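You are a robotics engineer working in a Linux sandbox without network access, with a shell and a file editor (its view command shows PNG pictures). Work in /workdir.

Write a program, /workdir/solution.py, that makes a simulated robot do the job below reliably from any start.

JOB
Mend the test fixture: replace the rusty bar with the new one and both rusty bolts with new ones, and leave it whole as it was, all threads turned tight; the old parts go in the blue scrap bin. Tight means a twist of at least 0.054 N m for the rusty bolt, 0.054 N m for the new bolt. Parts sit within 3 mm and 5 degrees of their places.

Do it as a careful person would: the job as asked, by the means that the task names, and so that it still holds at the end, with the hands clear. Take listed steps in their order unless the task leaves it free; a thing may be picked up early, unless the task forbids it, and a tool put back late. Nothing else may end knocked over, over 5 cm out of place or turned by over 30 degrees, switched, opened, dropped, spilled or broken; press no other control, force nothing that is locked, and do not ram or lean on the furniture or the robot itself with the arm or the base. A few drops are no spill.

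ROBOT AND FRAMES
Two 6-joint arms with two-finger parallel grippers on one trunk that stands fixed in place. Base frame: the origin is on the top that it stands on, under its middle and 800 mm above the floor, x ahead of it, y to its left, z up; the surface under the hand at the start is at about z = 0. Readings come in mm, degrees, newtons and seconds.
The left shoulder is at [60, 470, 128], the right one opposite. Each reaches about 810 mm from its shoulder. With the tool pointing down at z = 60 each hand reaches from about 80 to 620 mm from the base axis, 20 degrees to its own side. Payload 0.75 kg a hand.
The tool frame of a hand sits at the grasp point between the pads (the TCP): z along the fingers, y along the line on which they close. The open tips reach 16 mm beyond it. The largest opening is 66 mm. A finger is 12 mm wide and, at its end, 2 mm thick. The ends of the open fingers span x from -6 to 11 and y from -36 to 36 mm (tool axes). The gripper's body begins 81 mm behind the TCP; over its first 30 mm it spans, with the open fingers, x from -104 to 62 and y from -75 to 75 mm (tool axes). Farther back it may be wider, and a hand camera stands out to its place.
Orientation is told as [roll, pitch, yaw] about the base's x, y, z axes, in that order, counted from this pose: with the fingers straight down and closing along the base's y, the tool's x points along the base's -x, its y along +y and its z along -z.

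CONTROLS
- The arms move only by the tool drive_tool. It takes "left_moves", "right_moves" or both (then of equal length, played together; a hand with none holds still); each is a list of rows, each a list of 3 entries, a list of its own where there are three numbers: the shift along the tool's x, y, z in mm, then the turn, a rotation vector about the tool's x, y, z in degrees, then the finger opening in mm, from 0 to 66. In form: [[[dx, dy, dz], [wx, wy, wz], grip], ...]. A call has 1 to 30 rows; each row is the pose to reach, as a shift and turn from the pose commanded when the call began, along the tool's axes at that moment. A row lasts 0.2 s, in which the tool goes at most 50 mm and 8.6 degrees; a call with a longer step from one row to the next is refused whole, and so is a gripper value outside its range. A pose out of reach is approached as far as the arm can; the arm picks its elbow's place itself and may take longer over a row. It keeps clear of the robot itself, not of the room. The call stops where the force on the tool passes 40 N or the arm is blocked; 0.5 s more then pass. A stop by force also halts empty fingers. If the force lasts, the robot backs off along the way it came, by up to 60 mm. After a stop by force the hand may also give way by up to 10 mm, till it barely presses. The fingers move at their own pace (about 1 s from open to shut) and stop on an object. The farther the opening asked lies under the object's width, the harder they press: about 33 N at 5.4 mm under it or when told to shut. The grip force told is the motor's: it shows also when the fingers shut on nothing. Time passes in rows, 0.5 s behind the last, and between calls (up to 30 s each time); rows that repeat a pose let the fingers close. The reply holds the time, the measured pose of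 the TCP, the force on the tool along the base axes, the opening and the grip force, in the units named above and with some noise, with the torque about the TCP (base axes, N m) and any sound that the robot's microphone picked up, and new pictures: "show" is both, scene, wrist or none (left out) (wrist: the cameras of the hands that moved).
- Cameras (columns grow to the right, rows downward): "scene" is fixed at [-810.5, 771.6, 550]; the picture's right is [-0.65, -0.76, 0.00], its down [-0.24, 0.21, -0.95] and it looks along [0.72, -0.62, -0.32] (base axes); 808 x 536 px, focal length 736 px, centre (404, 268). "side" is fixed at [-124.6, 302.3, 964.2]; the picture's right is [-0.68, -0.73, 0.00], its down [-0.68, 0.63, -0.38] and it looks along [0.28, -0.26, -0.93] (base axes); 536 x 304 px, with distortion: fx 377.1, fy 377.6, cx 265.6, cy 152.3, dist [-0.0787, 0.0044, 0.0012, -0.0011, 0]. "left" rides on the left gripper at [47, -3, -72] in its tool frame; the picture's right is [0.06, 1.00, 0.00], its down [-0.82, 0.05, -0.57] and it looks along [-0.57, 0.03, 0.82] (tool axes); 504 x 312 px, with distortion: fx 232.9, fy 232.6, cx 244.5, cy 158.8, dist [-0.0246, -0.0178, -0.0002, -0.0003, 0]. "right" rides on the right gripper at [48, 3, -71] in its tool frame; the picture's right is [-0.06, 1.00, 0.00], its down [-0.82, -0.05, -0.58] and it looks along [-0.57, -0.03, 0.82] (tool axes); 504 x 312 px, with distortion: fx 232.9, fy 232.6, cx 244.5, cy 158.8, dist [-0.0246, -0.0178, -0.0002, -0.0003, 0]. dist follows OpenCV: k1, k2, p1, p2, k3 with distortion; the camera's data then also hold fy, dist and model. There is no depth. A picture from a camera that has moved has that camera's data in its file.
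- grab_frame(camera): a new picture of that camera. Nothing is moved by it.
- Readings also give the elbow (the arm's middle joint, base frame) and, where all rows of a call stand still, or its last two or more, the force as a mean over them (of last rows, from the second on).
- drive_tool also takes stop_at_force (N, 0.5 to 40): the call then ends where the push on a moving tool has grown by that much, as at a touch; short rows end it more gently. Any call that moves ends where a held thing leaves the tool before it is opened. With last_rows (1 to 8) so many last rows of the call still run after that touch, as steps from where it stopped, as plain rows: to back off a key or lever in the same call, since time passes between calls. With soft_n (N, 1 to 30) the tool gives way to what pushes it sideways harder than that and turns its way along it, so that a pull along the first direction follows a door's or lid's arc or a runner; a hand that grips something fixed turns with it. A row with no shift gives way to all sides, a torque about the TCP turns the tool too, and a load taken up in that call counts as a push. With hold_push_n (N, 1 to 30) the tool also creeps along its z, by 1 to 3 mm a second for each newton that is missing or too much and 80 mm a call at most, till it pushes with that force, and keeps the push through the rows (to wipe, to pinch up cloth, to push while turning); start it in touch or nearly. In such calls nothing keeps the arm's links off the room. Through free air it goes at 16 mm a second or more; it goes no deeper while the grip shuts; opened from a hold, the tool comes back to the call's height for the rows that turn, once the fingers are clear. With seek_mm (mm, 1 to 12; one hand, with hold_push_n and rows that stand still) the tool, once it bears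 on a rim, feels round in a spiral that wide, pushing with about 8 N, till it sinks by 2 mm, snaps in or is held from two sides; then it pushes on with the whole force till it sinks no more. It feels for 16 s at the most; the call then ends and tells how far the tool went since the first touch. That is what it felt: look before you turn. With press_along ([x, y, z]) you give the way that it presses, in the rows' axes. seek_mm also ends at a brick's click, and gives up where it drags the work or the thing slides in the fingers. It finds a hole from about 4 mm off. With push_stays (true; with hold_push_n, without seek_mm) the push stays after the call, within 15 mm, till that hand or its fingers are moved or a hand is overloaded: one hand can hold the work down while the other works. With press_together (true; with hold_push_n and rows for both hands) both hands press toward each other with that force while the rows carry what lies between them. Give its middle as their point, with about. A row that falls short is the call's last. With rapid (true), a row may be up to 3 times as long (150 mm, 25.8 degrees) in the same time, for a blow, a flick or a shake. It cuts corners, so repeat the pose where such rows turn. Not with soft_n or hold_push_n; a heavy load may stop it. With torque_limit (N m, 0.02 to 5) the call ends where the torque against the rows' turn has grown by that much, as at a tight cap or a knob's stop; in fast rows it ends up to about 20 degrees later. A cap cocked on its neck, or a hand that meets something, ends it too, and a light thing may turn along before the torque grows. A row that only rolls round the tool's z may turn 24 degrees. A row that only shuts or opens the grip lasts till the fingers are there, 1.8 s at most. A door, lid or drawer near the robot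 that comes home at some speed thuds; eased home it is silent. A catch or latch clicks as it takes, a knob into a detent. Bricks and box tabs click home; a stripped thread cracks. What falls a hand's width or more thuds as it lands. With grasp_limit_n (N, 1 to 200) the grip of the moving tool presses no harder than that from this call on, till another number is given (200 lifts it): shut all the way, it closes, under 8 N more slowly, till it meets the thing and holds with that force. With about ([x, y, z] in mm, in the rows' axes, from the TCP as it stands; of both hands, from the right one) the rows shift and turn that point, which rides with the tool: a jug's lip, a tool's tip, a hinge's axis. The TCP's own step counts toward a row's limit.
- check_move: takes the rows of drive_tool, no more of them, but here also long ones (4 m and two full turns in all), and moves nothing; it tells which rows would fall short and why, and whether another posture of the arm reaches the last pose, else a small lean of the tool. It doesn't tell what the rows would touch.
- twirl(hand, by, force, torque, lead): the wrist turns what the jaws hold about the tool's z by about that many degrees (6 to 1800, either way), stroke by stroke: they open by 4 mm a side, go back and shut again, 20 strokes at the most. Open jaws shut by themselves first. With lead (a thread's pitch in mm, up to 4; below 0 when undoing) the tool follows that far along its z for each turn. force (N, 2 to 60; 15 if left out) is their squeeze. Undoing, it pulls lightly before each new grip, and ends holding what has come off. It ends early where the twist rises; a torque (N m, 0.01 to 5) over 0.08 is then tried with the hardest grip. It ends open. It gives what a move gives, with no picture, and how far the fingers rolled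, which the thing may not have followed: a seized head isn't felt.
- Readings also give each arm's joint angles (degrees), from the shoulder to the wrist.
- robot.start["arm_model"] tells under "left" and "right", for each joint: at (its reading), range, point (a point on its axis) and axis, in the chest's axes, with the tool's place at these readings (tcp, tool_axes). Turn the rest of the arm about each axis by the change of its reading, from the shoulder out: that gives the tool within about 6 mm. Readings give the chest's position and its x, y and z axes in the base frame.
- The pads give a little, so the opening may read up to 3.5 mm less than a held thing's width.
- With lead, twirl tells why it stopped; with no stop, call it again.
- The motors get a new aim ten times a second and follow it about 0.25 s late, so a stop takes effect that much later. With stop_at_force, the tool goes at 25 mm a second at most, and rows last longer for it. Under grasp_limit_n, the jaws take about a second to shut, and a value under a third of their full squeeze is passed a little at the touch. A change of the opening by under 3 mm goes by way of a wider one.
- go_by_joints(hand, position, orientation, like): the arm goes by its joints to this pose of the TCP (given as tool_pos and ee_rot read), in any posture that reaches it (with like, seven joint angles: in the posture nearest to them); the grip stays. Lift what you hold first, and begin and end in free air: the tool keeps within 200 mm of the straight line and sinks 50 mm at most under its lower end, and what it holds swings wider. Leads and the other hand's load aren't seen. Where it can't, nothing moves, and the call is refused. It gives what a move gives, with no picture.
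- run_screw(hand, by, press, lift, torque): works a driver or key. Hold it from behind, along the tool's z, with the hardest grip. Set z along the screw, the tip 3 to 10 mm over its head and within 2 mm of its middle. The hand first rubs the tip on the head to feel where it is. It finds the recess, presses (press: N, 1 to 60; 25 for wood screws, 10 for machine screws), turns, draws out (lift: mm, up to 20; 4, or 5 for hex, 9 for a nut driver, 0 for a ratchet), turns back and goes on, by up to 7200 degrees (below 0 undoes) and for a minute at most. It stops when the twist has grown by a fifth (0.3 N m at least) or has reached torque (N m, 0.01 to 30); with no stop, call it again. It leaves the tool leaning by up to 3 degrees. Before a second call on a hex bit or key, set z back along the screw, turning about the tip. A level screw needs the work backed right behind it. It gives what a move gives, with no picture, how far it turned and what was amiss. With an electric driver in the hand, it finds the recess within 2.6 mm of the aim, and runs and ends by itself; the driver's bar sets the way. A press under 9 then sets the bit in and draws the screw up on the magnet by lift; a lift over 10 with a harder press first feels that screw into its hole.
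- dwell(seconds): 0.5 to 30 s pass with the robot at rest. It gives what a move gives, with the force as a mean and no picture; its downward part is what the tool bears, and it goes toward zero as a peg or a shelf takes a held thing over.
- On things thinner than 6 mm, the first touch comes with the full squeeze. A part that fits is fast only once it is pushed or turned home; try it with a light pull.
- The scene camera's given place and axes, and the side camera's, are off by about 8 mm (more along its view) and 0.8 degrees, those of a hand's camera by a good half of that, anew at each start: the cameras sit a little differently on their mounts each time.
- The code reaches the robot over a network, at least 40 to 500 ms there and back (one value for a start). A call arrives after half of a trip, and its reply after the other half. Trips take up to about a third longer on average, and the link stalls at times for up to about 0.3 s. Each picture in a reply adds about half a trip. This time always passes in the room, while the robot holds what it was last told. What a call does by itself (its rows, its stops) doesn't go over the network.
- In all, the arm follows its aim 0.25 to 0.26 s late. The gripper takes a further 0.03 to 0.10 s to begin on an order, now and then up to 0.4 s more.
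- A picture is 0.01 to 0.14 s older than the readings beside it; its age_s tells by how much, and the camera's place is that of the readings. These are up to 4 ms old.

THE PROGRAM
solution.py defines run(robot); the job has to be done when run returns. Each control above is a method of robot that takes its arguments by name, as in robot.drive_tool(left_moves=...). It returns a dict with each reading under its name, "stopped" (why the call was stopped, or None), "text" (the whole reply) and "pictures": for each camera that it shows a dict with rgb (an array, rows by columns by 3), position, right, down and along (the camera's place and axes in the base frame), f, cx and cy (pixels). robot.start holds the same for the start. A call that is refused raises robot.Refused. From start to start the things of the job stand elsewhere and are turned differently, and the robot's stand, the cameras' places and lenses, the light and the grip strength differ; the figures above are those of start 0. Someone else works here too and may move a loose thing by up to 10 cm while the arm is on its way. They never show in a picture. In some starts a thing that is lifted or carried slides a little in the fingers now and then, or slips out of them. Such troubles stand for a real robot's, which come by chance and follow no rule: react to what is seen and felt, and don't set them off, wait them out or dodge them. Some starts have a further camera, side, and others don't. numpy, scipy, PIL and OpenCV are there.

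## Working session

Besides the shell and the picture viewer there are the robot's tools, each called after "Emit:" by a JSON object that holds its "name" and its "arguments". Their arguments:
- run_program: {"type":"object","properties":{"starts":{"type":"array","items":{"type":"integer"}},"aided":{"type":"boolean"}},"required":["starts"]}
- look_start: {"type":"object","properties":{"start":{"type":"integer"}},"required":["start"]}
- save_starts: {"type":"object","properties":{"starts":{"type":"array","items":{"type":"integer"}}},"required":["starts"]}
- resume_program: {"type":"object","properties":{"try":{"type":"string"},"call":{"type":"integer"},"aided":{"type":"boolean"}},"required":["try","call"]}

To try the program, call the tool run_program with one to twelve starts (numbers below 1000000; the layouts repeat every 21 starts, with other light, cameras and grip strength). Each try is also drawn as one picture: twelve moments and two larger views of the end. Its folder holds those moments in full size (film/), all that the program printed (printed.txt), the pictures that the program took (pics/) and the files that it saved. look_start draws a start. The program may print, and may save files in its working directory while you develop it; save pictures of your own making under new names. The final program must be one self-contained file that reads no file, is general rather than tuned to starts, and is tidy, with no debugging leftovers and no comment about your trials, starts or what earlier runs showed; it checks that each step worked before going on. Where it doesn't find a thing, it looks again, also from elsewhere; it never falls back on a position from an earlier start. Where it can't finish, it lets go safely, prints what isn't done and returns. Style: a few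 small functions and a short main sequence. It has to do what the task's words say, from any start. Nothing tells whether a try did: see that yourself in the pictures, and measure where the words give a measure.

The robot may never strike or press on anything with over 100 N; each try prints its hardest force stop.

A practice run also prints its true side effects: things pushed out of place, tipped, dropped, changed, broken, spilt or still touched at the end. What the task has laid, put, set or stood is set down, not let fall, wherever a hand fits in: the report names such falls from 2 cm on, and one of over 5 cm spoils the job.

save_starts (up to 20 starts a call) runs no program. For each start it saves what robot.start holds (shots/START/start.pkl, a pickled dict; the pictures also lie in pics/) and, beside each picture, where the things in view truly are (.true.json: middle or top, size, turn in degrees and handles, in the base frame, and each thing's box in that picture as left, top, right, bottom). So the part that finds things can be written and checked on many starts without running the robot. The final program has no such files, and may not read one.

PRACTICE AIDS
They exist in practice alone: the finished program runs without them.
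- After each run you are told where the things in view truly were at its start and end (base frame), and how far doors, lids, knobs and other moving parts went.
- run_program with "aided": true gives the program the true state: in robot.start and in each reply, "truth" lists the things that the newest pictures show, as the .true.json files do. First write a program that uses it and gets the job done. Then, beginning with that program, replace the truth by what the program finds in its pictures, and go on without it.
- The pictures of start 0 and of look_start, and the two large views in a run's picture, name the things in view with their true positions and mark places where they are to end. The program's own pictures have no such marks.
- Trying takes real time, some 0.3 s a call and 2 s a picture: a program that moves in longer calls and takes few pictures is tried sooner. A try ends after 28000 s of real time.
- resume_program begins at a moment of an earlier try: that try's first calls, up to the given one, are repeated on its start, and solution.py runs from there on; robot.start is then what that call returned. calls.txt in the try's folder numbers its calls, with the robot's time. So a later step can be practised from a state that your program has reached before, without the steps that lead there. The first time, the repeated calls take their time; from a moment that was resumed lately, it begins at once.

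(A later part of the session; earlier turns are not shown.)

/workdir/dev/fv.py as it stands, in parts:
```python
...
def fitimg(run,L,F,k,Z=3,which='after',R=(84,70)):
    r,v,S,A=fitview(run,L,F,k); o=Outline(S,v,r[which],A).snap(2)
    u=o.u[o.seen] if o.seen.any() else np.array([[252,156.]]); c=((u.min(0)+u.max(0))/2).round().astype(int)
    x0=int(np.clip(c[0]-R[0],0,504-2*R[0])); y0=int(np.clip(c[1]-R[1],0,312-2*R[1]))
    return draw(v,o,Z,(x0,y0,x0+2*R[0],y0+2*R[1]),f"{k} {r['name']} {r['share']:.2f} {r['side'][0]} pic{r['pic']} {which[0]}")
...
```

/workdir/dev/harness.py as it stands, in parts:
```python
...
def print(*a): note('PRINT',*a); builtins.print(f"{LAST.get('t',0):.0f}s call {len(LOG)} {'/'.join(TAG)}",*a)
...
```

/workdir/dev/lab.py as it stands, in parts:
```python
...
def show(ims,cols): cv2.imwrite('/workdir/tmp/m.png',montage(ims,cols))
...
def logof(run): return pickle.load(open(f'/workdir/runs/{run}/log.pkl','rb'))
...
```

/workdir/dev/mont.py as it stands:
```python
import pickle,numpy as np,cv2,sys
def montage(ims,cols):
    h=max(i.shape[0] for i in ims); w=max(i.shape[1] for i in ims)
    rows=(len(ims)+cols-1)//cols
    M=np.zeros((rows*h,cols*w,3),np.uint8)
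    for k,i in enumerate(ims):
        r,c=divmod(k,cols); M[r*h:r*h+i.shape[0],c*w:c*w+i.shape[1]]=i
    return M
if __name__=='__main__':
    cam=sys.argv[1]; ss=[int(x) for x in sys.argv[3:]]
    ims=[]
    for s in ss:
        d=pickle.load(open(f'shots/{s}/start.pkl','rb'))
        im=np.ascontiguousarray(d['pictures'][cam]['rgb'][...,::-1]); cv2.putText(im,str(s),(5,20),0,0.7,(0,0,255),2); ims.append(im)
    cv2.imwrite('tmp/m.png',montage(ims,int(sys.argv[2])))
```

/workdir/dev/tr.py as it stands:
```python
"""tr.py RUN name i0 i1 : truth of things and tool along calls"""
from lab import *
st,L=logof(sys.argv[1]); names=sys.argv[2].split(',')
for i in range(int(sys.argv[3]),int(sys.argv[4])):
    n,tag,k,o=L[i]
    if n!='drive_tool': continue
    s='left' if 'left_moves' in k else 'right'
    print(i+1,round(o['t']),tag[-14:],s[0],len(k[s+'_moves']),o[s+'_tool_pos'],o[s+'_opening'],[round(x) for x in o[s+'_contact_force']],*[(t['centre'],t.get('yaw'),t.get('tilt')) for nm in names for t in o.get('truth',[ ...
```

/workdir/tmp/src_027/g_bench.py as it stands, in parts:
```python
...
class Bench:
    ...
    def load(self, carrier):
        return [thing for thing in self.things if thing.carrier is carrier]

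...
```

Emit:
{"name": "run_program", "arguments": {"starts": [0,1,2,5], "aided": true}}

```text
start 0: the program ran to its end; ended at 1279 s after 582 calls; force stops 0; side effects: none; picture: runs/029_start0/film.png
truly, at the start (base frame, mm): new bar middle [176.0, 276.0, 13.0], turned -154.0 degrees; new bolt middle [202.0, 59.0, 20.0], turned 3.0 degrees; new bolt middle [45.0, 290.0, 20.0], turned 25.0 degrees; rusty bar middle [120.0, -20.0, 63.0], turned -90.0 degrees; rusty bolt middle [120.0, 8.0, 63.0], turned -90.0 degrees; rusty bolt middle [120.0, -48.0, 63.0], turned -90.0 degrees; blue scrap bin top [55.0, -216.0, 3.0], turned -123.0 degrees; fixture leaflet middle [364.0, 201.0, 133.0], turned -86.0 degrees; test fixture middle [120.0, -20.0, 27.0], turned -90.0 degrees; vise release button middle [515.0, -23.0, 48.0], slid to -0.0 (shut 0.0, open 6.0); parts bin middle [432.0, -161.0, 38.0], turned -92.0 degrees; vise jaw middle [564.0, 46.0, 33.0], slid to 61.6 (shut 0.0, open 97.0); test block middle [563.0, 91.0, 43.0], turned -90.0 degrees; vise handle middle [564.0, -136.0, 47.0], turned to 0.0 degrees (shut 0.0, open 360.0); blue scrap bin middle [55.0, -216.0, 38.0], turned -123.0 degrees; spares board middle [37.0, 173.0, 12.0], turned -88.0 degrees
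truly, at the end (base frame, mm): new bar middle [120.0, -20.0, 63.0], turned 90.0 degrees; new bolt middle [231.0, 58.0, 7.0], turned -117.0 degrees; new bolt middle [45.0, 290.0, 20.0], turned 25.0 degrees; rusty bar middle [61.0, -219.0, 16.0], turned -33.0 degrees; rusty bolt middle [8.0, -216.0, 23.0], turned 148.0 degrees; rusty bolt middle [37.0, -173.0, 23.0], turned 147.0 degrees; blue scrap bin top [55.0, -216.0, 3.0], turned -123.0 degrees; blue scrap bin middle [55.0, -216.0, 38.0], turned -123.0 degrees; fixture leaflet middle [364.0, 201.0, 133.0], turned -86.0 degrees; spares board middle [29.0, 164.0, 12.0], turned -87.0 degrees; test fixture middle [120.0, -20.0, 27.0], turned -90.0 degrees; parts bin middle [432.0, -161.0, 38.0], turned -92.0 degrees; test block middle [245.0, 640.0, 34.0], turned -102.0 degrees; short bolt middle [390.0, 642.0, 70.0], turned -82.0 degrees; pin rack middle [222.0, -685.0, 11.0], turned -90.0 degrees; parts bin middle [365.0, -640.0, 38.0], turned -90.0 degrees
truly, parts that move: vise release button slides from 0 (shut) to 6 (open) mm: -0 at the start, -0 to -0 on the way, -0 at the end; vise jaw slides from 0 (shut) to 97 (open) mm: 61.6 at the start, 61.6 to 61.6 on the way, 61.6 at the end; vise handle turns from 0 (shut) to 360 (open) degrees: 0 at the start, 0 to 0 on the way, 0 at the end
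435s call 210  INJECT rusty bar [([120.0, -28.0, 65.0], -90.0, 3)]
518s call 248  INJECT rusty bar [([264.0, 26.0, 13.0], -85.0, 0)]
660s call 310  INJECT rusty bar [([107.0, -32.0, 67.0], -99.0, 0)]
756s call 353  RESULT True
790s call 371  INJECT new bar [([210.0, 262.0, 13.0], -117.0, 90)]
977s call 452  INJECT new bar [([121.0, 265.0, 13.0], -9.0, 0)]
1065s call 491  INJECT new bar [([119.0, 227.0, 13.0], -31.0, 90)]
1156s call 524  Trouble: something is in the way.
1271s call 578  RESULT True

start 1: the program ran to its end; ended at 1912 s after 960 calls; force stops 0; side effects: none; picture: runs/029_start1/film.png
truly, at the start (base frame, mm): new bar middle [43.0, 230.0, 21.0], turned -67.0 degrees; new bolt middle [218.0, 219.0, 20.0], turned 158.0 degrees; new bolt middle [197.0, 131.0, 20.0], turned -139.0 degrees; rusty bar middle [120.0, 30.0, 63.0], turned -90.0 degrees; rusty bolt middle [120.0, 58.0, 63.0], turned -90.0 degrees; rusty bolt middle [120.0, 2.0, 63.0], turned -90.0 degrees; blue scrap bin top [169.0, -165.0, 3.0], turned -73.0 degrees; fixture leaflet middle [368.0, 180.0, 133.0], turned -91.0 degrees; parts bin middle [432.0, -111.0, 38.0], turned -92.0 degrees; test fixture middle [120.0, 30.0, 27.0], turned -90.0 degrees; blue scrap bin middle [168.0, -165.0, 38.0], turned -73.0 degrees; vise release button middle [516.0, 27.0, 48.0], slid to -0.0 (shut 0.0, open 6.0); long bolt middle [555.0, 124.0, 89.0], turned -90.0 degrees; vise handle middle [564.0, -86.0, 47.0], turned to 0.0 degrees (shut 0.0, open 360.0); vise jaw middle [564.0, 96.0, 33.0], slid to 61.6 (shut 0.0, open 97.0); short bolt middle [390.0, 692.0, 70.0], turned -82.0 degrees
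truly, at the end (base frame, mm): new bar middle [120.0, 30.0, 63.0], turned -90.0 degrees; new bolt middle [218.0, 219.0, 20.0], turned 158.0 degrees; new bolt middle [197.0, 131.0, 20.0], turned -139.0 degrees; rusty bar middle [197.0, 349.0, 13.0], turned -44.0 degrees; rusty bolt middle [141.0, -202.0, 23.0], turned -163.0 degrees; rusty bolt middle [126.0, -151.0, 23.0], turned 17.0 degrees; blue scrap bin top [169.0, -165.0, 3.0], turned -73.0 degrees; spares board middle [83.0, 245.0, 12.0], turned -63.0 degrees; blue scrap bin middle [168.0, -165.0, 38.0], turned -73.0 degrees; fixture leaflet middle [368.0, 180.0, 133.0], turned -91.0 degrees; test fixture middle [120.0, 30.0, 27.0], turned -90.0 degrees; pin rack middle [222.0, -635.0, 11.0], turned -90.0 degrees; parts bin middle [364.0, -590.0, 38.0], turned -90.0 degrees; parts bin middle [432.0, -111.0, 38.0], turned -92.0 degrees; test block middle [245.0, 690.0, 34.0], turned -102.0 degrees
truly, parts that move: vise release button slides from 0 (shut) to 6 (open) mm: -0 at the start, -0 to -0 on the way, -0 at the end; vise handle turns from 0 (shut) to 360 (open) degrees: 0 at the start, 0 to 0 on the way, 0 at the end; vise jaw slides from 0 (shut) to 97 (open) mm: 61.6 at the start, 61.6 to 61.6 on the way, 61.6 at the end; sash bolt slides from 0 (shut) to 22 (open) mm: -0 at the start, -0 to -0 on the way, -0 at the end
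400s call 197  INJECT rusty bar [([123.0, 20.0, 67.0], -85.0, 8)]
481s call 237  INJECT rusty bar [([242.0, 30.0, 13.0], -80.0, 0)]
654s call 314  Trouble: no grasp of the rusty bar suits its place.
741s call 363  Trouble: no grasp of the rusty bar suits its place.
886s call 437  Trouble: no grasp of the rusty bar suits its place.
1026s call 510  Trouble: no grasp of the rusty bar suits its place.
1165s call 583  Trouble: no grasp of the rusty bar suits its place.
1302s call 656  Trouble: no grasp of the rusty bar suits its place.
1459s call 737  Trouble: no grasp of the rusty bar suits its place.
1596s call 810  Trouble: no grasp of the rusty bar suits its place.
1596s call 810  GAVE UP [([197.0, 349.0, 13.0], -44.0, 0)]
1621s call 826  INJECT new bar [([68.0, 248.0, 21.0], -75.0, 0)]
1710s call 866  INJECT new bar [([53.0, 255.0, 21.0], -82.0, 0)]
1791s call 905  INJECT new bar [([41.0, 290.0, 21.0], -113.0, 0)]
1905s call 956  RESULT True

start 2: the program ran to its end; ended at 1398 s after 644 calls; force stops 0; side effects: none; picture: runs/029_start2/film.png
truly, at the start (base frame, mm): new bar middle [84.0, 161.0, 21.0], turned -178.0 degrees; new bolt middle [214.0, 214.0, 20.0], turned -151.0 degrees; new bolt middle [224.0, -138.0, 20.0], turned 163.0 degrees; rusty bar middle [120.0, -70.0, 63.0], turned -90.0 degrees; rusty bolt middle [120.0, -42.0, 63.0], turned -90.0 degrees; rusty bolt middle [120.0, -98.0, 63.0], turned -90.0 degrees; blue scrap bin top [57.0, -293.0, 3.0], turned -104.0 degrees; fixture leaflet middle [377.0, 142.0, 133.0], turned -94.0 degrees; long bolt middle [555.0, 24.0, 89.0], turned -90.0 degrees; vise release button middle [515.0, -73.0, 48.0], slid to -0.0 (shut 0.0, open 6.0); test block middle [563.0,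 41.0, 43.0], turned -90.0 degrees; vise jaw middle [564.0, -4.0, 33.0], slid to 61.6 (shut 0.0, open 97.0); spares board middle [130.0, 112.0, 12.0], turned -101.0 degrees; parts bin middle [432.0, -211.0, 38.0], turned -92.0 degrees; test fixture middle [120.0, -70.0, 27.0], turned -90.0 degrees; blue scrap bin middle [57.0, -293.0, 38.0], turned -104.0 degrees
truly, at the end (base frame, mm): new bar middle [120.0, -71.0, 63.0], turned -90.0 degrees; new bolt middle [214.0, 214.0, 20.0], turned -151.0 degrees; new bolt middle [224.0, -138.0, 20.0], turned 163.0 degrees; rusty bar middle [-57.0, -122.0, 13.0], turned -99.0 degrees; rusty bolt middle [15.0, -310.0, 23.0], turned 166.0 degrees; rusty bolt middle [27.0, -259.0, 23.0], turned 165.0 degrees; blue scrap bin top [57.0, -293.0, 3.0], turned -104.0 degrees; blue scrap bin middle [57.0, -293.0, 38.0], turned -104.0 degrees; spares board middle [132.0, 113.0, 12.0], turned -101.0 degrees; fixture leaflet middle [377.0, 142.0, 133.0], turned -94.0 degrees; test fixture middle [120.0, -71.0, 27.0], turned -90.0 degrees; test block middle [245.0, 590.0, 34.0], turned -102.0 degrees; parts bin middle [432.0, -211.0, 38.0], turned -92.0 degrees; test block middle [395.0, 610.0, 34.0], turned -82.0 degrees
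truly, parts that move: vise release button slides from 0 (shut) to 6 (open) mm: -0 at the start, -0 to -0 on the way, -0 at the end; vise jaw slides from 0 (shut) to 97 (open) mm: 61.6 at the start, 61.6 to 61.6 on the way, 61.6 at the end; bench scale tare button slides from 0 (shut) to 2 (open) mm: -0 at the start, -0 to -0 on the way, -0 at the end; vise handle turns from 0 (shut) to 360 (open) degrees: 0 at the start, 0 to 0 on the way, 0 at the end
454s call 224  INJECT rusty bar [([-57.0, -122.0, 13.0], -99.0, 0)]
544s call 256  Trouble: out of reach.
568s call 266  Trouble: out of reach.
638s call 298  Trouble: out of reach.
708s call 330  Trouble: out of reach.
778s call 363  Trouble: out of reach.
848s call 395  Trouble: out of reach.
919s call 428  Trouble: out of reach.
989s call 460  Trouble: out of reach.
989s call 460  GAVE UP [([-57.0, -122.0, 13.0], -99.0, 0)]
1020s call 477  INJECT new bar [([25.0, 121.0, 13.0], 13.0, 0)]
1120s call 519  INJECT new bar [([48.0, 54.0, 13.0], 135.0, 0)]
1263s call 582  INJECT new bar [([131.0, 226.0, 13.0], -60.0, 0)]
1390s call 640  RESULT True

start 5: the program ran to its end; ended at 1309 s after 592 calls; force stops 0; side effects: none; picture: runs/029_start5/film.png
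truly, at the start (base frame, mm): new bar middle [223.0, 52.0, 13.0], turned -83.0 degrees; new bolt middle [231.0, 140.0, 20.0], turned 88.0 degrees; new bolt middle [219.0, 186.0, 20.0], turned -162.0 degrees; rusty bar middle [120.0, -20.0, 63.0], turned -90.0 degrees; rusty bolt middle [120.0, 8.0, 63.0], turned -90.0 degrees; rusty bolt middle [120.0, -48.0, 63.0], turned -90.0 degrees; blue scrap bin top [137.0, -220.0, 3.0], turned -64.0 degrees; fixture leaflet middle [371.0, 136.0, 133.0], turned -86.0 degrees; parts bin middle [432.0, -161.0, 38.0], turned -92.0 degrees; blue scrap bin middle [136.0, -220.0, 38.0], turned -64.0 degrees; vise handle middle [564.0, -136.0, 47.0], turned to 0.0 degrees (shut 0.0, open 360.0); test fixture middle [120.0, -20.0, 27.0], turned -90.0 degrees; spares board middle [113.0, 229.0, 12.0], turned -86.0 degrees; vise jaw middle [564.0, 46.0, 33.0], slid to 61.6 (shut 0.0, open 97.0); test block middle [563.0, 91.0, 43.0], turned -90.0 degrees
truly, at the end (base frame, mm): new bar middle [120.0, -20.0, 63.0], turned 90.0 degrees; new bolt middle [231.0, 140.0, 20.0], turned 88.0 degrees; new bolt middle [219.0, 186.0, 20.0], turned -162.0 degrees; rusty bar middle [143.0, -215.0, 16.0], turned -154.0 degrees; rusty bolt middle [114.0, -258.0, 23.0], turned -154.0 degrees; rusty bolt middle [90.0, -210.0, 23.0], turned -154.0 degrees; blue scrap bin top [137.0, -220.0, 3.0], turned -64.0 degrees; blue scrap bin middle [136.0, -220.0, 38.0], turned -64.0 degrees; spares board middle [113.0, 229.0, 12.0], turned -86.0 degrees; fixture leaflet middle [371.0, 136.0, 133.0], turned -86.0 degrees; test fixture middle [120.0, -20.0, 27.0], turned -90.0 degrees; parts bin middle [432.0, -161.0, 38.0], turned -92.0 degrees; test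 block middle [245.0, 640.0, 34.0], turned -102.0 degrees; short bolt middle [390.0, 642.0, 70.0], turned -82.0 degrees; pin rack middle [222.0, -685.0, 11.0], turned -90.0 degrees; parts bin middle [364.0, -640.0, 38.0], turned -90.0 degrees
truly, parts that move: vise handle turns from 0 (shut) to 360 (open) degrees: 0 at the start, 0 to 0 on the way, 0 at the end; vise jaw slides from 0 (shut) to 97 (open) mm: 61.6 at the start, 61.6 to 61.6 on the way, 61.6 at the end; vise release button slides from 0 (shut) to 6 (open) mm: -0 at the start, -0 to -0 on the way, -0 at the end; bench scale tare button slides from 0 (shut) to 2 (open) mm: -0 at the start, -0 to -0 on the way, -0 at the end
432s call 207  INJECT rusty bar [([119.0, -27.0, 67.0], -95.0, 8)]
515s call 245  INJECT rusty bar [([132.0, -25.0, 67.0], -88.0, 0)]
601s call 285  INJECT rusty bar [([119.0, -9.0, 67.0], -102.0, 0)]
698s call 329  RESULT True
731s call 348  INJECT new bar [([199.0, 80.0, 13.0], -41.0, 0)]
818s call 386  INJECT new bar [([164.0, 111.0, 13.0], -6.0, 0)]
906s call 424  INJECT new bar [([169.0, 121.0, 13.0], 24.0, 90)]
1042s call 474  Trouble: the new bar is not where it was seen.
1143s call 512  Trouble: the new bar is not seen in the fingers.
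1175s call 537  Trouble: the new bar is not seen in the fingers.
1301s call 588  RESULT True
```

```bash
cd /workdir/dev && grep -v "stroke\|settle\|feel\| go \[" ../runs/029_start5/out.txt | awk '$2>=424' | cut -c1-190 | head -70; python - <<'E'
from lab import *
st,L=logof('029_start2')
for i in (255,265,297):
    n,tag,k,o=L[i]; print(tag,L[i-1][3].get('right_tool_pos'),o['right_tool_pos'],o['right_ee_rot'],o['right_joint angles'],o['text'][:400])
E
```

```text
 906.3  424 PRINT INJECT new bar [([169.0, 121.0, 13.0], 24.0, 90)]
 906.3  424 > withdraw
 908.6  426 > survey
 921.0  436     fixture 0.83* 0.83 0.83 0.78 0.22 0.83 0.80* 0.84 0.80* 0.68* 0.71* at [119.6 -23.   -0. ] -0 0.0 T([120.0, -20.0, 27.0], -90.0, 0) [-0.9 -1.6  1.2  2.8 -0.5 -1.7]
 943.6  447     fixture 0.87 0.05 0.87 0.88 0.13 0.88* 0.89 0.88* 0.68* 0.74* 0.68* at [117.6 -22.2  -0. ] -0 0.0 T([120.0, -20.0, 27.0], -90.0, 0) [-0.8 -1.4  0.7  2.4  0.8  0.1]
 943.6  447     located new bar at [168.5 119.   13. ] 78 93.8 T([169.0, 121.0, 13.0], 24.0, 90)
 943.6  447 > fit_bar new bar
 943.6  447 > pick new bar
 943.6  447     plan left -157 5 RELAY [ 72.5 119.   13. ]
 986.1  451     fit186 new bar 0.88/101/0.8 d [-2.9  0.3  1.4] at [167.3 119.6  12.9] 87 93.5 T([169.0, 121.0, 13.0], 24.0, 90)
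 986.1  451     plan left -156 4 RELAY [ 69.5 116.   13. ]
 992.4  453     fit187 new bar 0.66/99/1.5 d [-1.8  0.4 -0.2] at [166.5 120.7  13.4] 26 90.1 T([169.0, 121.0, 13.0], 24.0, 90)
 995.7  455 > take left new bar 35
 998.8  458     fit188 new bar 0.52/61/2.4 d [-0.1  0.8 -3.4] at [167.2 122.9  49. ] -8 89.8 rel [ 5.3 -6.2 10.4] 124.1 T([169.0, 122.0, 46.0], 24.0, 89)
 998.8  458 > set_down new bar
1018.4  466 > pick new bar
1018.4  466     plan left 90 55 RELAY [ 69.5 116.   13. ]
1031.2  470     fit189 new bar 0.87/124/1.6 d [-2.3 -3.6  2. ] at [194.7 346.5  11.9] -94 90.6 T([197.0, 347.0, 13.0], -180.0, 90)
1031.2  470     plan left 91 56 RELAY [ 71.  117.5  13. ]
1041.7  474     poor190 new bar 0.33/133/4.7
1041.7  474 PRINT Trouble: the new bar is not where it was seen.
1041.7  474 > withdraw
1046.9  477 > survey
1063.8  488     fixture 0.67 0.69 0.68 0.78 0.28 0.78* 0.76 0.60* 0.63* 0.57* 0.50* at [119.8 -21.   -0. ] 0 0.0 T([120.0, -20.0, 27.0], -90.0, 0) [-1.  -0.8 -0.2  2.7  1.  -1.6]
1086.5  499     fixture 0.81 0.22 0.80 0.84 0.11 0.84* 0.84 0.80* 0.67* 0.62* 0.58* at [118.5 -20.7  -0. ] 0 0.0 T([120.0, -20.0, 27.0], -90.0, 0) [-0.8 -1.6  0.9  2.1  0.4 -0. ]
1086.5  499     located new bar at [197.  348.5  13. ] -90 85.0 T([197.0, 347.0, 13.0], -180.0, 90)
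1086.5  499 > fit_bar new bar
1086.5  499 > pick new bar
1086.5  499     plan left -90 30 RELAY [176. 125.  13.]
1126.9  503     fit213 new bar 0.73/105/2.3 d [-0.1 -0.1 -1.5] at [196.8 348.4  13.9] 44 92.5 T([197.0, 347.0, 13.0], -180.0, 90)
1126.9  503     plan left -88 38 RELAY [176.  123.5  13. ]
1136.2  507     fit214 new bar 0.68/90/0.7 d [0.6 0.3 0. ] at [197.2 348.4  13.9] 15 90.9 T([197.0, 347.0, 13.0], -180.0, 90)
1139.5  509 > take left new bar 35
1142.8  512     poor215 new bar 0.17/78/1.1
1142.8  512     poor216 new bar 0.11/71/2.0
1142.8  512 PRINT Trouble: the new bar is not seen in the fingers.
1142.8  512 > withdraw
1145.3  513   ! ['withdraw'] ['stopped in row 7 (left hand): the held thing left the tool; the commanded pose is now the measured one']
1146.2  514 > survey
1175.3  536     fixture 0.81 0.22 0.82 0.90* 0.06 0.90 0.90 0.74* 0.72* 0.73* 0.66* at [117.5 -23.6  -0. ] -0 0.0 T([120.0, -20.0, 27.0], -90.0, 0) [-0.9 -1.5  1.   2.4  0.7  0.3]
1175.3  536 > fit_bar new bar
1175.3  537     poor228 new bar 0.02/88/0.9
1175.3  537     poor229 new bar 0.02/89/0.7
1175.3  537 PRINT Trouble: the new bar is not seen in the fingers.
1175.3  537 > withdraw
1182.7  538 > survey
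1199.3  549     fixture 0.85 0.85 0.85 0.87* 0.24 0.86 0.87 0.75* 0.63* 0.68* 0.61* at [121.  -18.8  -0. ] 0 0.0 T([120.0, -20.0, 27.0], -90.0, 0) [-1.  -1.3  0.6  2.9  0.5 -1.4]
1222.1  560     fixture 0.88 0.24 0.88 0.92* 0.07 0.91 0.91 0.89* 0.73* 0.69* 0.74* at [118.7 -19.7  -0. ] -0 0.0 T([120.0, -20.0, 27.0], -90.0, 0) [-0.8 -1.5  0.9  2.3  0.2  0.1]
1222.1  560     located new bar at [192.5 360.5  17. ] -82 0.0 T([194.0, 358.0, 13.0], -173.0, 0)
1222.1  560 > fit_bar new bar
1222.1  560 > pick new bar
1222.1  560     plan left 8 0 
1254.7  564     fit252 new bar 0.90/138/3.1 d [-1.8 -5.6  6. ] at [193.7 357.5  12.3] -84 2.4 T([194.0, 358.0, 13.0], -173.0, 0)
1254.7  564     plan left 6 2 
1257.8  566     fit253 new bar 0.90/136/1.2 d [-0.3  0.8 -1.9] at [193.2 357.3  14. ] -84 1.7 T([194.0, 358.0, 13.0], -173.0, 0)
1261.0  568 > take left new bar 35
1264.2  570 > lay_bar new bar
1272.5  574     fit254 new bar 0.76/119/2.2 d [-0.2 -1.6  2.6] at [155.8   1.   94.2] 180 9.1 rel [ 3.2 -0.2 14.8] 0.2 T([159.0, 1.0, 87.0], 90.0, 9)
1272.5  574     fit255 test fixture 0.91/59/1.3 d [-2.7  4.  -2.9] at [118.8 -19.5  -0. ] 0 0.0 T([120.0, -20.0, 27.0], -90.0, 0)
1288.6  582 > inspect left
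1292.0  585     fit256 test fixture 0.89/159/0.8 d [ 2.3  0.3 -1.1] at [118.9 -19.5  -0. ] 0 0.0 T([120.0, -20.0, 27.0], -90.0, 0)
1292.0  585     fit257 new bar 0.81/135/1.2 d [ 0.3 -0.3 -2. ] at [119.1 -18.1  64.5] 0 0.7 rel [ 0.2  1.4 64.5] [ 0.5 -0.5 -0. ] T([120.0, -20.0, 63.0], 90.0, 0)
1292.0  585 > inspect right
1300.9  588     fit258 test fixture 0.82/138/1.0 d [-0.3  0.9 -2.3] at [118.8 -19.9  -0. ] 0 0.0 T([120.0, -20.0, 27.0], -90.0, 0)
1300.9  588     fit259 new bar 0.87/135/3.4 d [-0.1 -2.4  1.1] at [119.1 -19.8  62.2] -0 0.6 rel [ 0.3  0.  62.2] [-0.3 -0.5 -0. ] T([120.0, -20.0, 63.0], 90.0, 0)
1300.9  588     foot [ 0.4 -0.1 -0.8] [-0.7 -1.2 -0.4 -0.9] [([120.0, -20.0, 63.0], 90.0, 0)] [([120.0, -20.0, 27.0], -90.0, 0)]
1300.9  588 PRINT RESULT True
1300.9  588 > withdraw
1309.1  592 cpu 372
pick [126.4, -125.4, 154.9] [126.4, -125.3, 155.4] [0.7, 0.3, -95.3] [79.5, -0.2, 0.0, 104.2, -0.7, 75.5, 174.9] t: 544.0
left_tool_pos: [158.3, 315.6, 224.9]
left_ee_rot: [0.9, 1.7, -0.4]
left_contact_force: [0.1, -0.7, -0.4]
left_torque: [0.05, 0.0, -0.01]
left_opening: 65.9
left_grasp_force: 0.1
left_joint angles: [56.5, -32.5, 0.0, 120.3, 0.9, 93.9, 56.1]
left_elbow: [1.3, 560.5, 415.3]
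right_tool_pos: [126.4, -125.3, 155.4]
right_ee_rot: [0.7, 0.3, -95.3]
right_contact_force: [-0.9, 1.5, -1.1]
right_tor
pick [121.2, -114.7, 153.4] [127.5, -125.3, 157.9] [-0.1, 0.3, -96.2] [78.8, -0.2, 0.0, 103.8, 0.1, 76.0, 175.0] t: 568.2
left_tool_pos: [158.3, 315.7, 225.0]
left_ee_rot: [0.9, 1.7, -0.4]
left_contact_force: [0.2, -0.4, -0.1]
left_torque: [0.02, 0.03, 0.0]
left_opening: 65.9
left_grasp_force: 0.0
left_joint angles: [56.5, -32.5, 0.0, 120.3, 0.9, 93.9, 56.2]
left_elbow: [-1.8, 565.4, 414.9]
right_tool_pos: [127.5, -125.3, 157.9]
right_ee_rot: [-0.1, 0.3, -96.2]
right_contact_force: [1.7, 6.5, 0.0]
right_torq
pick [129.6, -120.1, 154.7] [131.9, -127.8, 159.1] [0.3, -0.2, -96.9] [78.3, -0.2, 0.0, 103.6, -0.3, 76.7, 175.2] t: 638.4
left_tool_pos: [159.0, 315.9, 230.4]
left_ee_rot: [0.4, 1.0, -0.7]
left_contact_force: [0.3, -0.8, -0.8]
left_torque: [0.03, -0.04, 0.01]
left_opening: 65.9
left_grasp_force: 0.1
left_joint angles: [56.6, -33.0, 0.0, 119.5, 0.7, 94.4, 55.9]
left_elbow: [-1.2, 563.8, 411.8]
right_tool_pos: [131.9, -127.8, 159.1]
right_ee_rot: [0.3, -0.2, -96.9]
right_contact_force: [0.9, 5.4, 1.0]
right_to
```

```bash
cd /workdir/dev && python tr.py 029_start5 "new bar" 505 514 | cut -c1-170; grep -v "stroke\|settle\|feel\| go \[" ../runs/029_start0/out.txt | awk '$2>=371' | grep -v "fixture\|> survey\|withdraw" | cut -c1-170 | head -70; python fv.py 029_start5 3 2 189,190,213,214,215,188
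```

```text
506 1136 fit_bar/pick l 7 [177.1, 327.0, 44.9] 50.0 [1, -2, -1] ([197.0, 347.0, 13.0], -180.0, 90) 
508 1138 fit_bar/pick l 1 [177.0, 327.1, 44.9] 31.9 [1, -2, 0] ([197.0, 347.0, 13.0], -180.0, 90) 
509 1140 fit_bar/pick l 6 [175.3, 327.0, 16.8] 31.9 [1, 0, -1] ([197.0, 347.0, 13.0], -180.0, 90) 
510 1141 _bar/pick/take l 1 [175.3, 326.9, 16.8] 16.3 [-1, 1, 0] ([198.0, 347.0, 13.0], -180.0, 90) 
511 1143 _bar/pick/take l 7 [175.2, 326.0, 51.9] 15.3 [0, -2, -3] ([196.0, 344.0, 36.0], 175.0, 78) 
513 1145 withdraw l 10 [175.5, 323.6, 131.5] 0.0 [0, -1, 4] ([194.0, 358.0, 13.0], -173.0, 0) stopped in row 7 (left hand): the held thing left 
514 1146 withdraw r 1 [167.2, -316.1, 229.8] 65.3 [0, 0, 1] ([194.0, 358.0, 13.0], -173.0, 0) 
 789.8  371 PRINT INJECT new bar [([210.0, 262.0, 13.0], -117.0, 90)]
 828.2  394     located new bar at [224. 263.  13.] -62 86.2 T([210.0, 262.0, 13.0], -117.0, 90)
 828.2  394 > pick new bar
 828.2  394     plan left 64 10 RELAY [174.5 162.5  13. ]
 865.5  398     fit139 new bar 0.90/97/2.4 d [ 4.  -1.5 -5.2] at [219.6 261.5  14.5] -6 87.6 T([210.0, 262.0, 13.0], -117.0, 90)
 865.5  398     plan left 63 13 RELAY [176. 164.  13.]
 875.9  402     fit140 new bar 0.89/76/0.9 d [ 1.6  0.1 -1.1] at [218.2 261.3  15.1] -17 88.2 T([210.0, 262.0, 13.0], -117.0, 90)
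 879.4  404 > take left new bar 35
 882.7  407     fit141 new bar 0.53/50/1.4 d [-0.1 -0.6 -1.2] at [217.1 259.9  48.8] -16 87.5 rel [ 5.8 -6.1 13.2] 19.5 T([210.0, 260.0, 46.0], -118.0, 91)
 882.7  407 > set_down new bar
 899.7  415 > pick new bar
 899.7  415     plan left -90 35 RELAY [177.5 164.   13. ]
 913.0  419     fit142 new bar 0.84/134/1.5 d [ 5.8 -1.7 -0.7] at [177.1 164.3  13.1] 28 90.7 T([170.0, 165.0, 13.0], -180.0, 90)
 913.0  419     plan left -89 36 RELAY [177.5 161.   13. ]
 923.0  423     fit143 new bar 0.69/97/0.5 d [-0.9 -0.2 -0.6] at [176.5 164.3  13.3] 24 90.3 T([170.0, 165.0, 13.0], -180.0, 90)
 926.2  425 > take left new bar 35
 929.3  428     fit144 new bar 0.78/81/1.4 d [-0.2 -0.4 -0.6] at [175.5 164.5  46.6] 34 91.1 rel [ 11.8 -28.3  16.2] 55.5 T([170.0, 165.0, 46.0], -179.0, 90)
 929.3  428 > set_down new bar
 947.1  435 > pick new bar
 947.1  435     plan left -135 0 
 957.2  439     fit145 new bar 0.87/138/2.0 d [ 2.7 -1.   4.3] at [138.7 281.8  11.8] 135 2.6 T([134.0, 283.0, 13.0], 45.0, 0)
 957.2  439     plan left -135 3 
 960.0  441     fit146 new bar 0.79/122/2.1 d [ 0.6  2.3 -2.6] at [138.5 281.8  14.6] 135 1.0 T([134.0, 283.0, 13.0], 45.0, 0)
 966.1  445 > take left new bar 35
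 969.4  448     fit147 new bar 0.50/111/1.5 d [-0.1  1.4  1.3] at [136.9 280.6  49.7] 134 1.1 rel [ 2.4  0.  11.6] 1.5 T([133.0, 282.0, 48.0], 45.0, 0)
 977.1  452 PRINT INJECT new bar [([121.0, 265.0, 13.0], -9.0, 0)]
1011.6  474     located new bar at [125.  267.5  17. ] 82 3.0 T([121.0, 265.0, 13.0], -9.0, 0)
1011.6  474 > pick new bar
1011.6  474     plan left -8 3 
1044.9  478     fit170 new bar 0.85/137/3.1 d [-2.4 -5.1  5.9] at [125.1 264.   12.3] 82 3.3 T([121.0, 265.0, 13.0], -9.0, 0)
1044.9  478     plan left -8 3 
1051.3  482     fit171 new bar 0.88/121/1.4 d [ 0.4  0.4 -2.4] at [124.2 264.4  13.9] 82 2.1 T([121.0, 265.0, 13.0], -9.0, 0)
1054.5  484 > take left new bar 35
1057.6  487     fit172 new bar 0.61/110/0.8 d [0.  0.8 0.8] at [124.4 265.4  47.4] 81 1.0 rel [ 2.3  0.1 10.9] 0.8 T([120.0, 266.0, 47.0], -9.0, 1)
1065.3  491 PRINT INJECT new bar [([119.0, 227.0, 13.0], -31.0, 90)]
1102.4  514     located new bar at [122. 227.  13.] -120 90.0 T([119.0, 227.0, 13.0], -31.0, 90)
1102.4  514 > fit_bar new bar
1102.4  514 > pick new bar
1102.4  514     plan left 60 55 RELAY [159.5 141.5  13. ]
1140.5  518     fit195 new bar 0.87/124/0.9 d [ 1.1 -2.1  0.6] at [120.9 226.2  12. ] -154 91.1 T([119.0, 227.0, 13.0], -31.0, 90)
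1140.5  518     plan left 61 56 RELAY [159.5 141.5  13. ]
1152.9  522     fit196 new bar 0.68/139/0.8 d [0.2 1.6 0.7] at [120.9 226.2  12.6] 138 89.9 T([119.0, 227.0, 13.0], -31.0, 90)
1156.1  524 PRINT Trouble: something is in the way.
1162.0  527 > fit_bar new bar
1162.0  527 > pick new bar
1162.0  527     plan left 60 55 RELAY [159.5 140.   13. ]
1170.3  530     fit197 new bar 0.87/124/0.6 d [-0.4 -0.4  0.6] at [121.  225.9  12.3] -151 91.2 T([119.0, 228.0, 13.0], -32.0, 90)
1170.3  530     plan left -121 36 RELAY [159.5 140.   13. ]
1184.0  535     fit198 new bar 0.77/95/0.7 d [-0.5 -1.9 -0.7] at [121.4 226.4  12.6] -174 90.7 T([119.0, 228.0, 13.0], -32.0, 90)
1187.2  537 > take left new bar 35
1190.5  540     fit199 new bar 0.78/77/1.5 d [-0.3 -0.3 -1.1] at [120.6 227.5  45.8] -167 91.6 rel [ 12.9 -28.3  15.3] 55.8 T([119.0, 228.0, 46.0], -31.0, 90)
1190.5  540 > set_down new bar
1211.6  548 > pick new bar
1211.6  548     plan left 0 0 
1222.1  552     fit200 new bar 0.93/137/1.2 d [-0.6  0.6  2. ] at [194.2 285.4  12.6] -90 2.5 T([192.0, 287.0, 13.0], 179.0, 0)
1222.1  552     plan left 0 2 
1228.3  556     fit201 new bar 0.91/121/1.3 d [ 0.2  0.7 -2.4] at [193.4 285.7  14.1] -90 1.8 T([192.0, 287.0, 13.0], 179.0, 0)
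1231.5  558 > take left new bar 35
1234.8  560 > lay_bar new bar
1242.9  564     fit202 new bar 0.69/104/1.2 d [-0.2 -0.1 -0.8] at [163.6   0.9  95.4] 180 9.1 rel [ 4.7 -0.2 11.4] 0.4 T([162.0, 1.0, 92.0], 90.0, 9)
1258.7  572 > inspect left
1262.0  575     fit205 new bar 0.82/135/0.9 d [ 0.1 -0.5 -1.5] at [123.9 -19.8  64. ] 0 0.5 rel [ 0.1  1.2 64. ] [ 0.1 -0.5 -0.2] T([120.0, -20.0, 63.0], 90.0, 0)
1262.0  575 > inspect right
1270.9  578     fit207 new bar 0.88/135/3.2 d [-0.1 -1.8  0.9] at [123.4 -21.1  62.2] -0 0.8 rel [ 0.1  0.2 62.2] [-0.4 -0.6 -0.1] T([120.0, -20.0, 63.0], 90.0, 0)
1270.9  578     foot [ 0.3  0.1 -0.8] [-0.7 -1.3 -0.4 -1. ] [([120.0, -20.0, 63.0], 90.0, 0)] [([120.0, -20.0, 27.0], -90.0, 0)]
1270.9  578 PRINT RESULT True
1278.8  582 cpu 322
```

View /workdir/tmp/m.png

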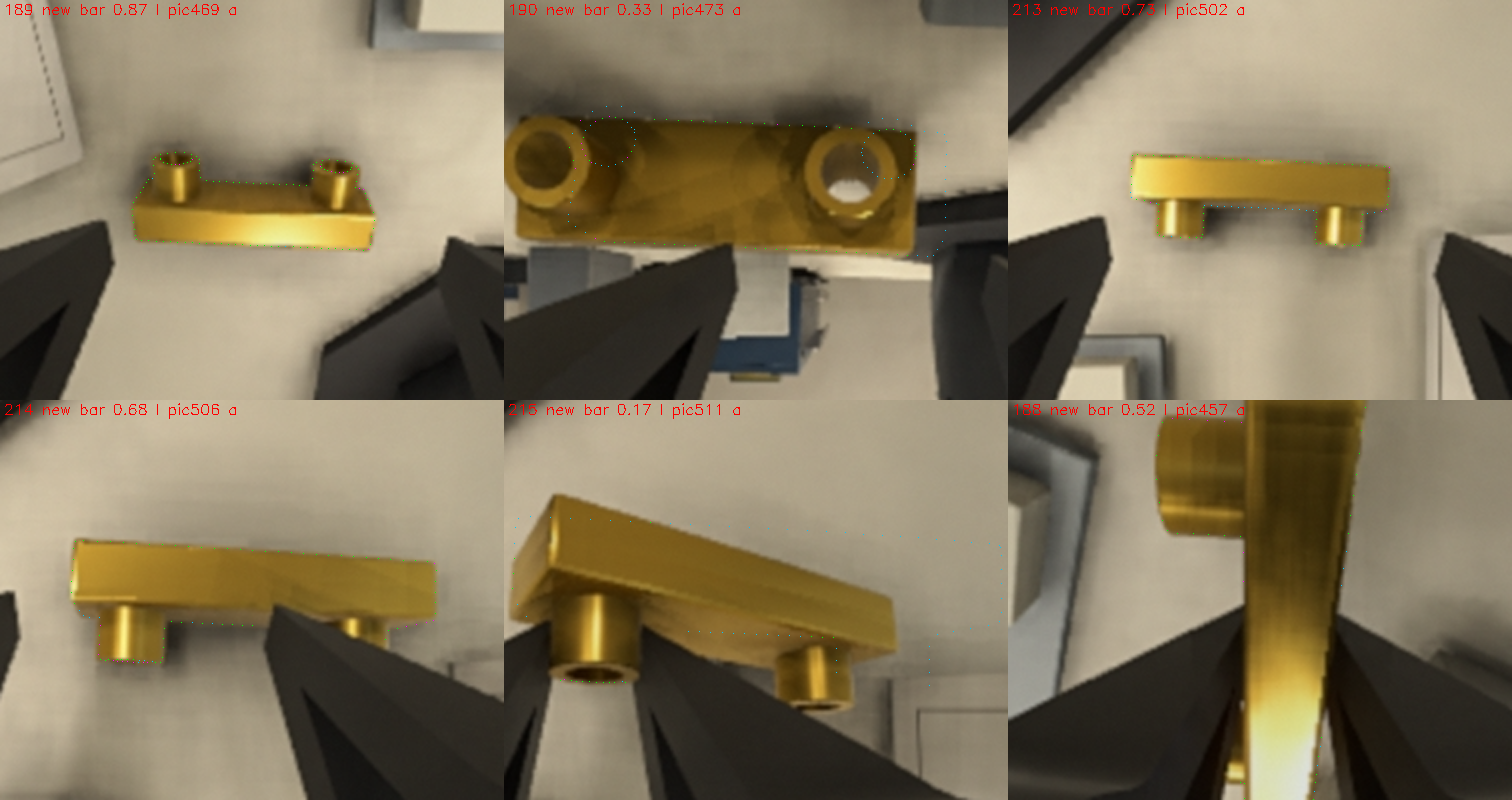

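```bash
cd /workdir/dev && cat > t62.py <<'E'
import pickle,glob,sys,collections,numpy as np
S=collections.defaultdict(list)
for f in sorted(sum((glob.glob(f'/workdir/runs/{p}_start*/fits.pkl') for p in sys.argv[1:]),[])):
    for k,r in enumerate(pickle.load(open(f,'rb'))):
        t=r['tag'].split('/')[-1]
        if t in('find_fixture',): continue
        S[r['name'],t].append((round(r['share'],2),f.split('/')[-2].replace('_start','_'),k))
for k,v in sorted(S.items()):
    v.sort(); print(k,len(v),'med',v[len(v)//2][0],*[f'{a}({b}:{c})' if i<4 else a for i,(a,b,c) in enumerate(v[:10])])
E
python t62.py 02[3458]
```

```text
('fingers', 'survey') 60 med 0.95 0.81(023_33:0) 0.91(025_57:0) 0.92(023_25:10) 0.92(024_43:0) 0.92 0.92 0.93 0.93 0.93 0.93
('new bar', 'find_hole') 53 med 0.77 0.59(028_67:137) 0.6(024_43:57) 0.62(025_56:57) 0.64(025_62:57) 0.66 0.67 0.67 0.68 0.69 0.7
('new bar', 'fit_bar') 54 med 0.82 0.61(028_66:115) 0.63(023_27:40) 0.67(024_51:58) 0.71(023_55:39) 0.72 0.73 0.75 0.75 0.76 0.76
('new bar', 'insert') 51 med 0.84 0.61(028_66:165) 0.68(024_50:73) 0.76(025_70:54) 0.77(024_51:73) 0.77 0.78 0.78 0.79 0.79 0.8
('new bar', 'lay_bar') 27 med 0.79 0.56(028_66:110) 0.63(023_25:54) 0.65(025_62:34) 0.72(025_58:34) 0.73 0.73 0.75 0.76 0.77 0.78
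('new bar', 'pick') 95 med 0.8 0.04(028_66:85) 0.06(023_25:33) 0.06(025_68:32) 0.07(028_63:130) 0.1 0.13 0.16 0.16 0.19 0.26
('new bolt', 'find_hole') 53 med 0.88 0.63(025_58:56) 0.72(023_55:46) 0.72(028_65:111) 0.74(025_57:46) 0.75 0.76 0.77 0.79 0.79 0.8
('new bolt', 'insert') 110 med 0.83 0.43(025_58:42) 0.46(028_65:95) 0.55(024_51:61) 0.59(025_62:42) 0.64 0.65 0.68 0.68 0.68 0.69
('new bolt', 'pick') 122 med 0.83 0.47(023_27:41) 0.47(023_27:42) 0.47(024_51:59) 0.49(024_51:60) 0.5 0.5 0.53 0.54 0.54 0.54
('new bolt', 'screw') 16 med 0.75 0.25(028_66:176) 0.39(028_52:119) 0.58(028_52:114) 0.61(028_65:121) 0.65 0.69 0.72 0.74 0.75 0.75
('new bolt', 'view_head') 151 med 0.77 0.32(025_62:67) 0.33(024_47:69) 0.33(025_58:68) 0.34(024_44:69) 0.36 0.37 0.38 0.39 0.4 0.41
('rusty bar', 'pick') 13 med 0.94 0.34(025_52:140) 0.4(025_52:67) 0.45(025_52:48) 0.9(028_65:56) 0.91 0.94 0.94 0.95 0.95 0.95
('rusty bar', 'scrap') 29 med 0.75 0.63(025_70:31) 0.66(023_27:31) 0.66(023_55:31) 0.68(025_57:31) 0.69 0.71 0.71 0.72 0.73 0.73
('rusty bolt', 'scrap') 61 med 0.83 0.49(023_25:27) 0.56(025_62:27) 0.56(028_52:29) 0.62(025_59:27) 0.62 0.65 0.66 0.68 0.68 0.69
('scrap bin', 'view_bin') 89 med 0.83 0.75(023_25:31) 0.79(023_33:30) 0.79(023_55:30) 0.79(028_52:60) 0.79 0.8 0.8 0.8 0.8 0.8
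('test fixture', 'find_hole') 53 med 0.7 0.62(024_53:48) 0.63(024_43:56) 0.63(028_66:167) 0.64(025_59:56) 0.65 0.66 0.66 0.66 0.67 0.68
('test fixture', 'gauge') 32 med 0.8 0.51(028_65:115) 0.52(028_65:117) 0.53(028_65:25) 0.72(028_52:113) 0.73 0.74 0.75 0.75 0.76 0.76
('test fixture', 'insert') 51 med 0.77 0.64(028_66:164) 0.65(024_51:63) 0.67(028_65:109) 0.69(023_27:45) 0.69 0.69 0.7 0.71 0.71 0.71
('test fixture', 'inspect') 199 med 0.82 0.5(023_27:39) 0.64(028_67:138) 0.67(028_52:112) 0.67(028_52:117) 0.69 0.69 0.69 0.7 0.71 0.71
('test fixture', 'lay_bar') 28 med 0.86 0.42(023_27:35) 0.68(023_33:35) 0.71(025_76:55) 0.8(025_59:35) 0.8 0.8 0.81 0.81 0.83 0.83
('test fixture', 'pick') 31 med 0.87 0.56(028_66:117) 0.8(024_47:29) 0.8(025_57:29) 0.81(025_59:29) 0.82 0.83 0.83 0.84 0.84 0.85
('test fixture', 'view_head') 199 med 0.78 0.53(025_56:59) 0.53(025_68:21) 0.58(025_70:21) 0.59(025_70:63) 0.61 0.61 0.61 0.61 0.61 0.62
```

```bash
cd /workdir/dev && python fv.py 028_start65 3 1 115,25,21,117,95,96; cp ../tmp/m.png ../tmp/m1.png; grep -n "fit115\|fit117\|fit25 \|poor\|fit9[4-8]\|gauge" ../runs/028_start65/out.txt | cut -c1-170
```

```text
15:  73.0   26     fit25 test fixture 0.53/190/2.0 d [1.4 1.4 0.5] at [124.  -69.5   0. ] 0 0.0 T([120.0, -70.0, 27.0], -90.0, 0)
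18: 101.7   43     gauge 19 rise -0.8 finger 17.0 Fmax 8.3 T[([120.0, -98.0, 63.0], -90.0, 0)]
59: 288.9  131     gauge 21 rise -0.1 finger 16.3 Fmax 4.7 T[([120.0, -42.0, 63.0], -90.0, 0)]
176: 736.8  341     fit94 new bolt 0.82/36/2.5 d [0.1 0.1 0.4] at [215.8 212.8  71.9] -6 2.6 rel [ 3.6  0.1 11.7] 24.6 T([210.0, 213.0, 55.0], -156.0, 3)
177: 745.0  345     poor95 new bolt 0.46/32/5.4
178: 745.0  345     fit96 new bolt 0.74/29/1.9 d [-0.  -3.   3.9] at [ 126.  -102.4  127.7] -89 5.2 rel [ 3.8  0.1 16.6] 20.2 T([119.0, -100.0, 113.0], 121.0, 4)
179: 745.0  345     fit97 test fixture 0.78/119/0.6 d [ 0.1 -0.1 -1.4] at [126.8 -71.   -0. ] 0 0.0 T([120.0, -70.0, 27.0], -90.0, 0)
180: 745.0  345     fit98 new bar 0.90/58/0.2 d [0.1 0.  0. ] at [126.9 -71.   63. ] -0 0.0 rel [ 0.1 -0.  63. ] [-0.  -0.  -0.1] T([120.0, -70.0, 63.0], -90.0, 0)
220: 819.2  390     fit115 test fixture 0.51/200/2.2 d [1.2 2.  1.3] at [126.2 -69.4  -0. ] 0 0.0 T([120.0, -70.0, 27.0], -90.0, 0)
223: 841.3  403     gauge 15 rise 7.1 finger 17.4 Fmax 6.1 T[([120.0, -98.0, 70.0], 123.0, 0)]
244: 942.3  447     fit117 test fixture 0.52/196/1.3 d [-0.5  1.9  1.8] at [126.2 -71.4  -0. ] 0 0.0 T([120.0, -70.0, 27.0], -90.0, 0)
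247: 969.9  463     gauge 20 rise -0.3 finger 17.8 Fmax 6.5 T[([120.0, -98.0, 63.0], 105.0, 0)]
267:1013.0  491     gauge 15 rise 7.6 finger 16.3 Fmax 1.5 T[([120.0, -42.0, 70.0], -178.0, 0)]
291:1146.7  554     gauge 21 rise -0.1 finger 16.2 Fmax 7.5 T[([120.0, -42.0, 63.0], 139.0, 0)]
```

View /workdir/tmp/m.png

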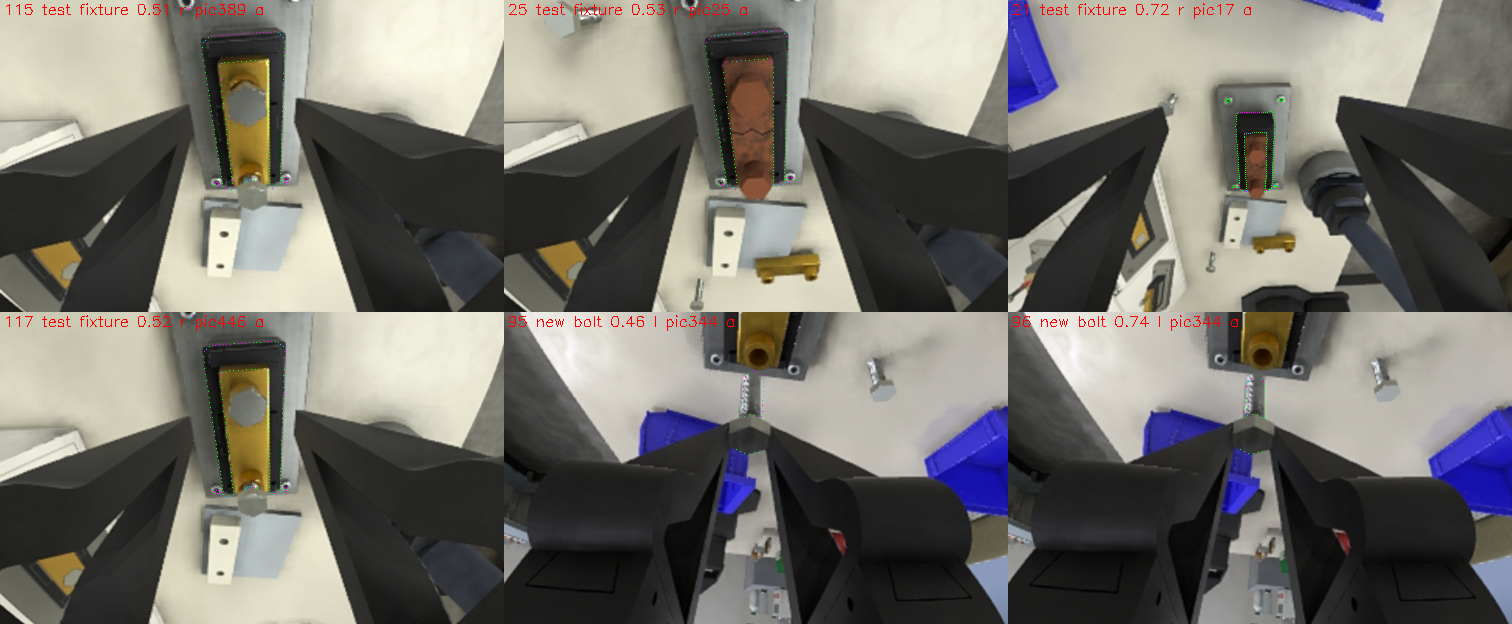

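```bash
cd /workdir/dev && python - <<'E'
from fv import *
ims=[]
for run,ks in (('023_start27',(41,42)),('024_start51',(59,60,61)),('025_start58',(42,)),('025_start62',(42,27))):
    st,L=logof(run); F=pickle.load(open(f'/workdir/runs/{run}/fits.pkl','rb'))
    ims+=[fitimg(run,L,F,k,4,'after',(47,52)) for k in ks]
show(ims,4)
E
```

```text
(no output)
```

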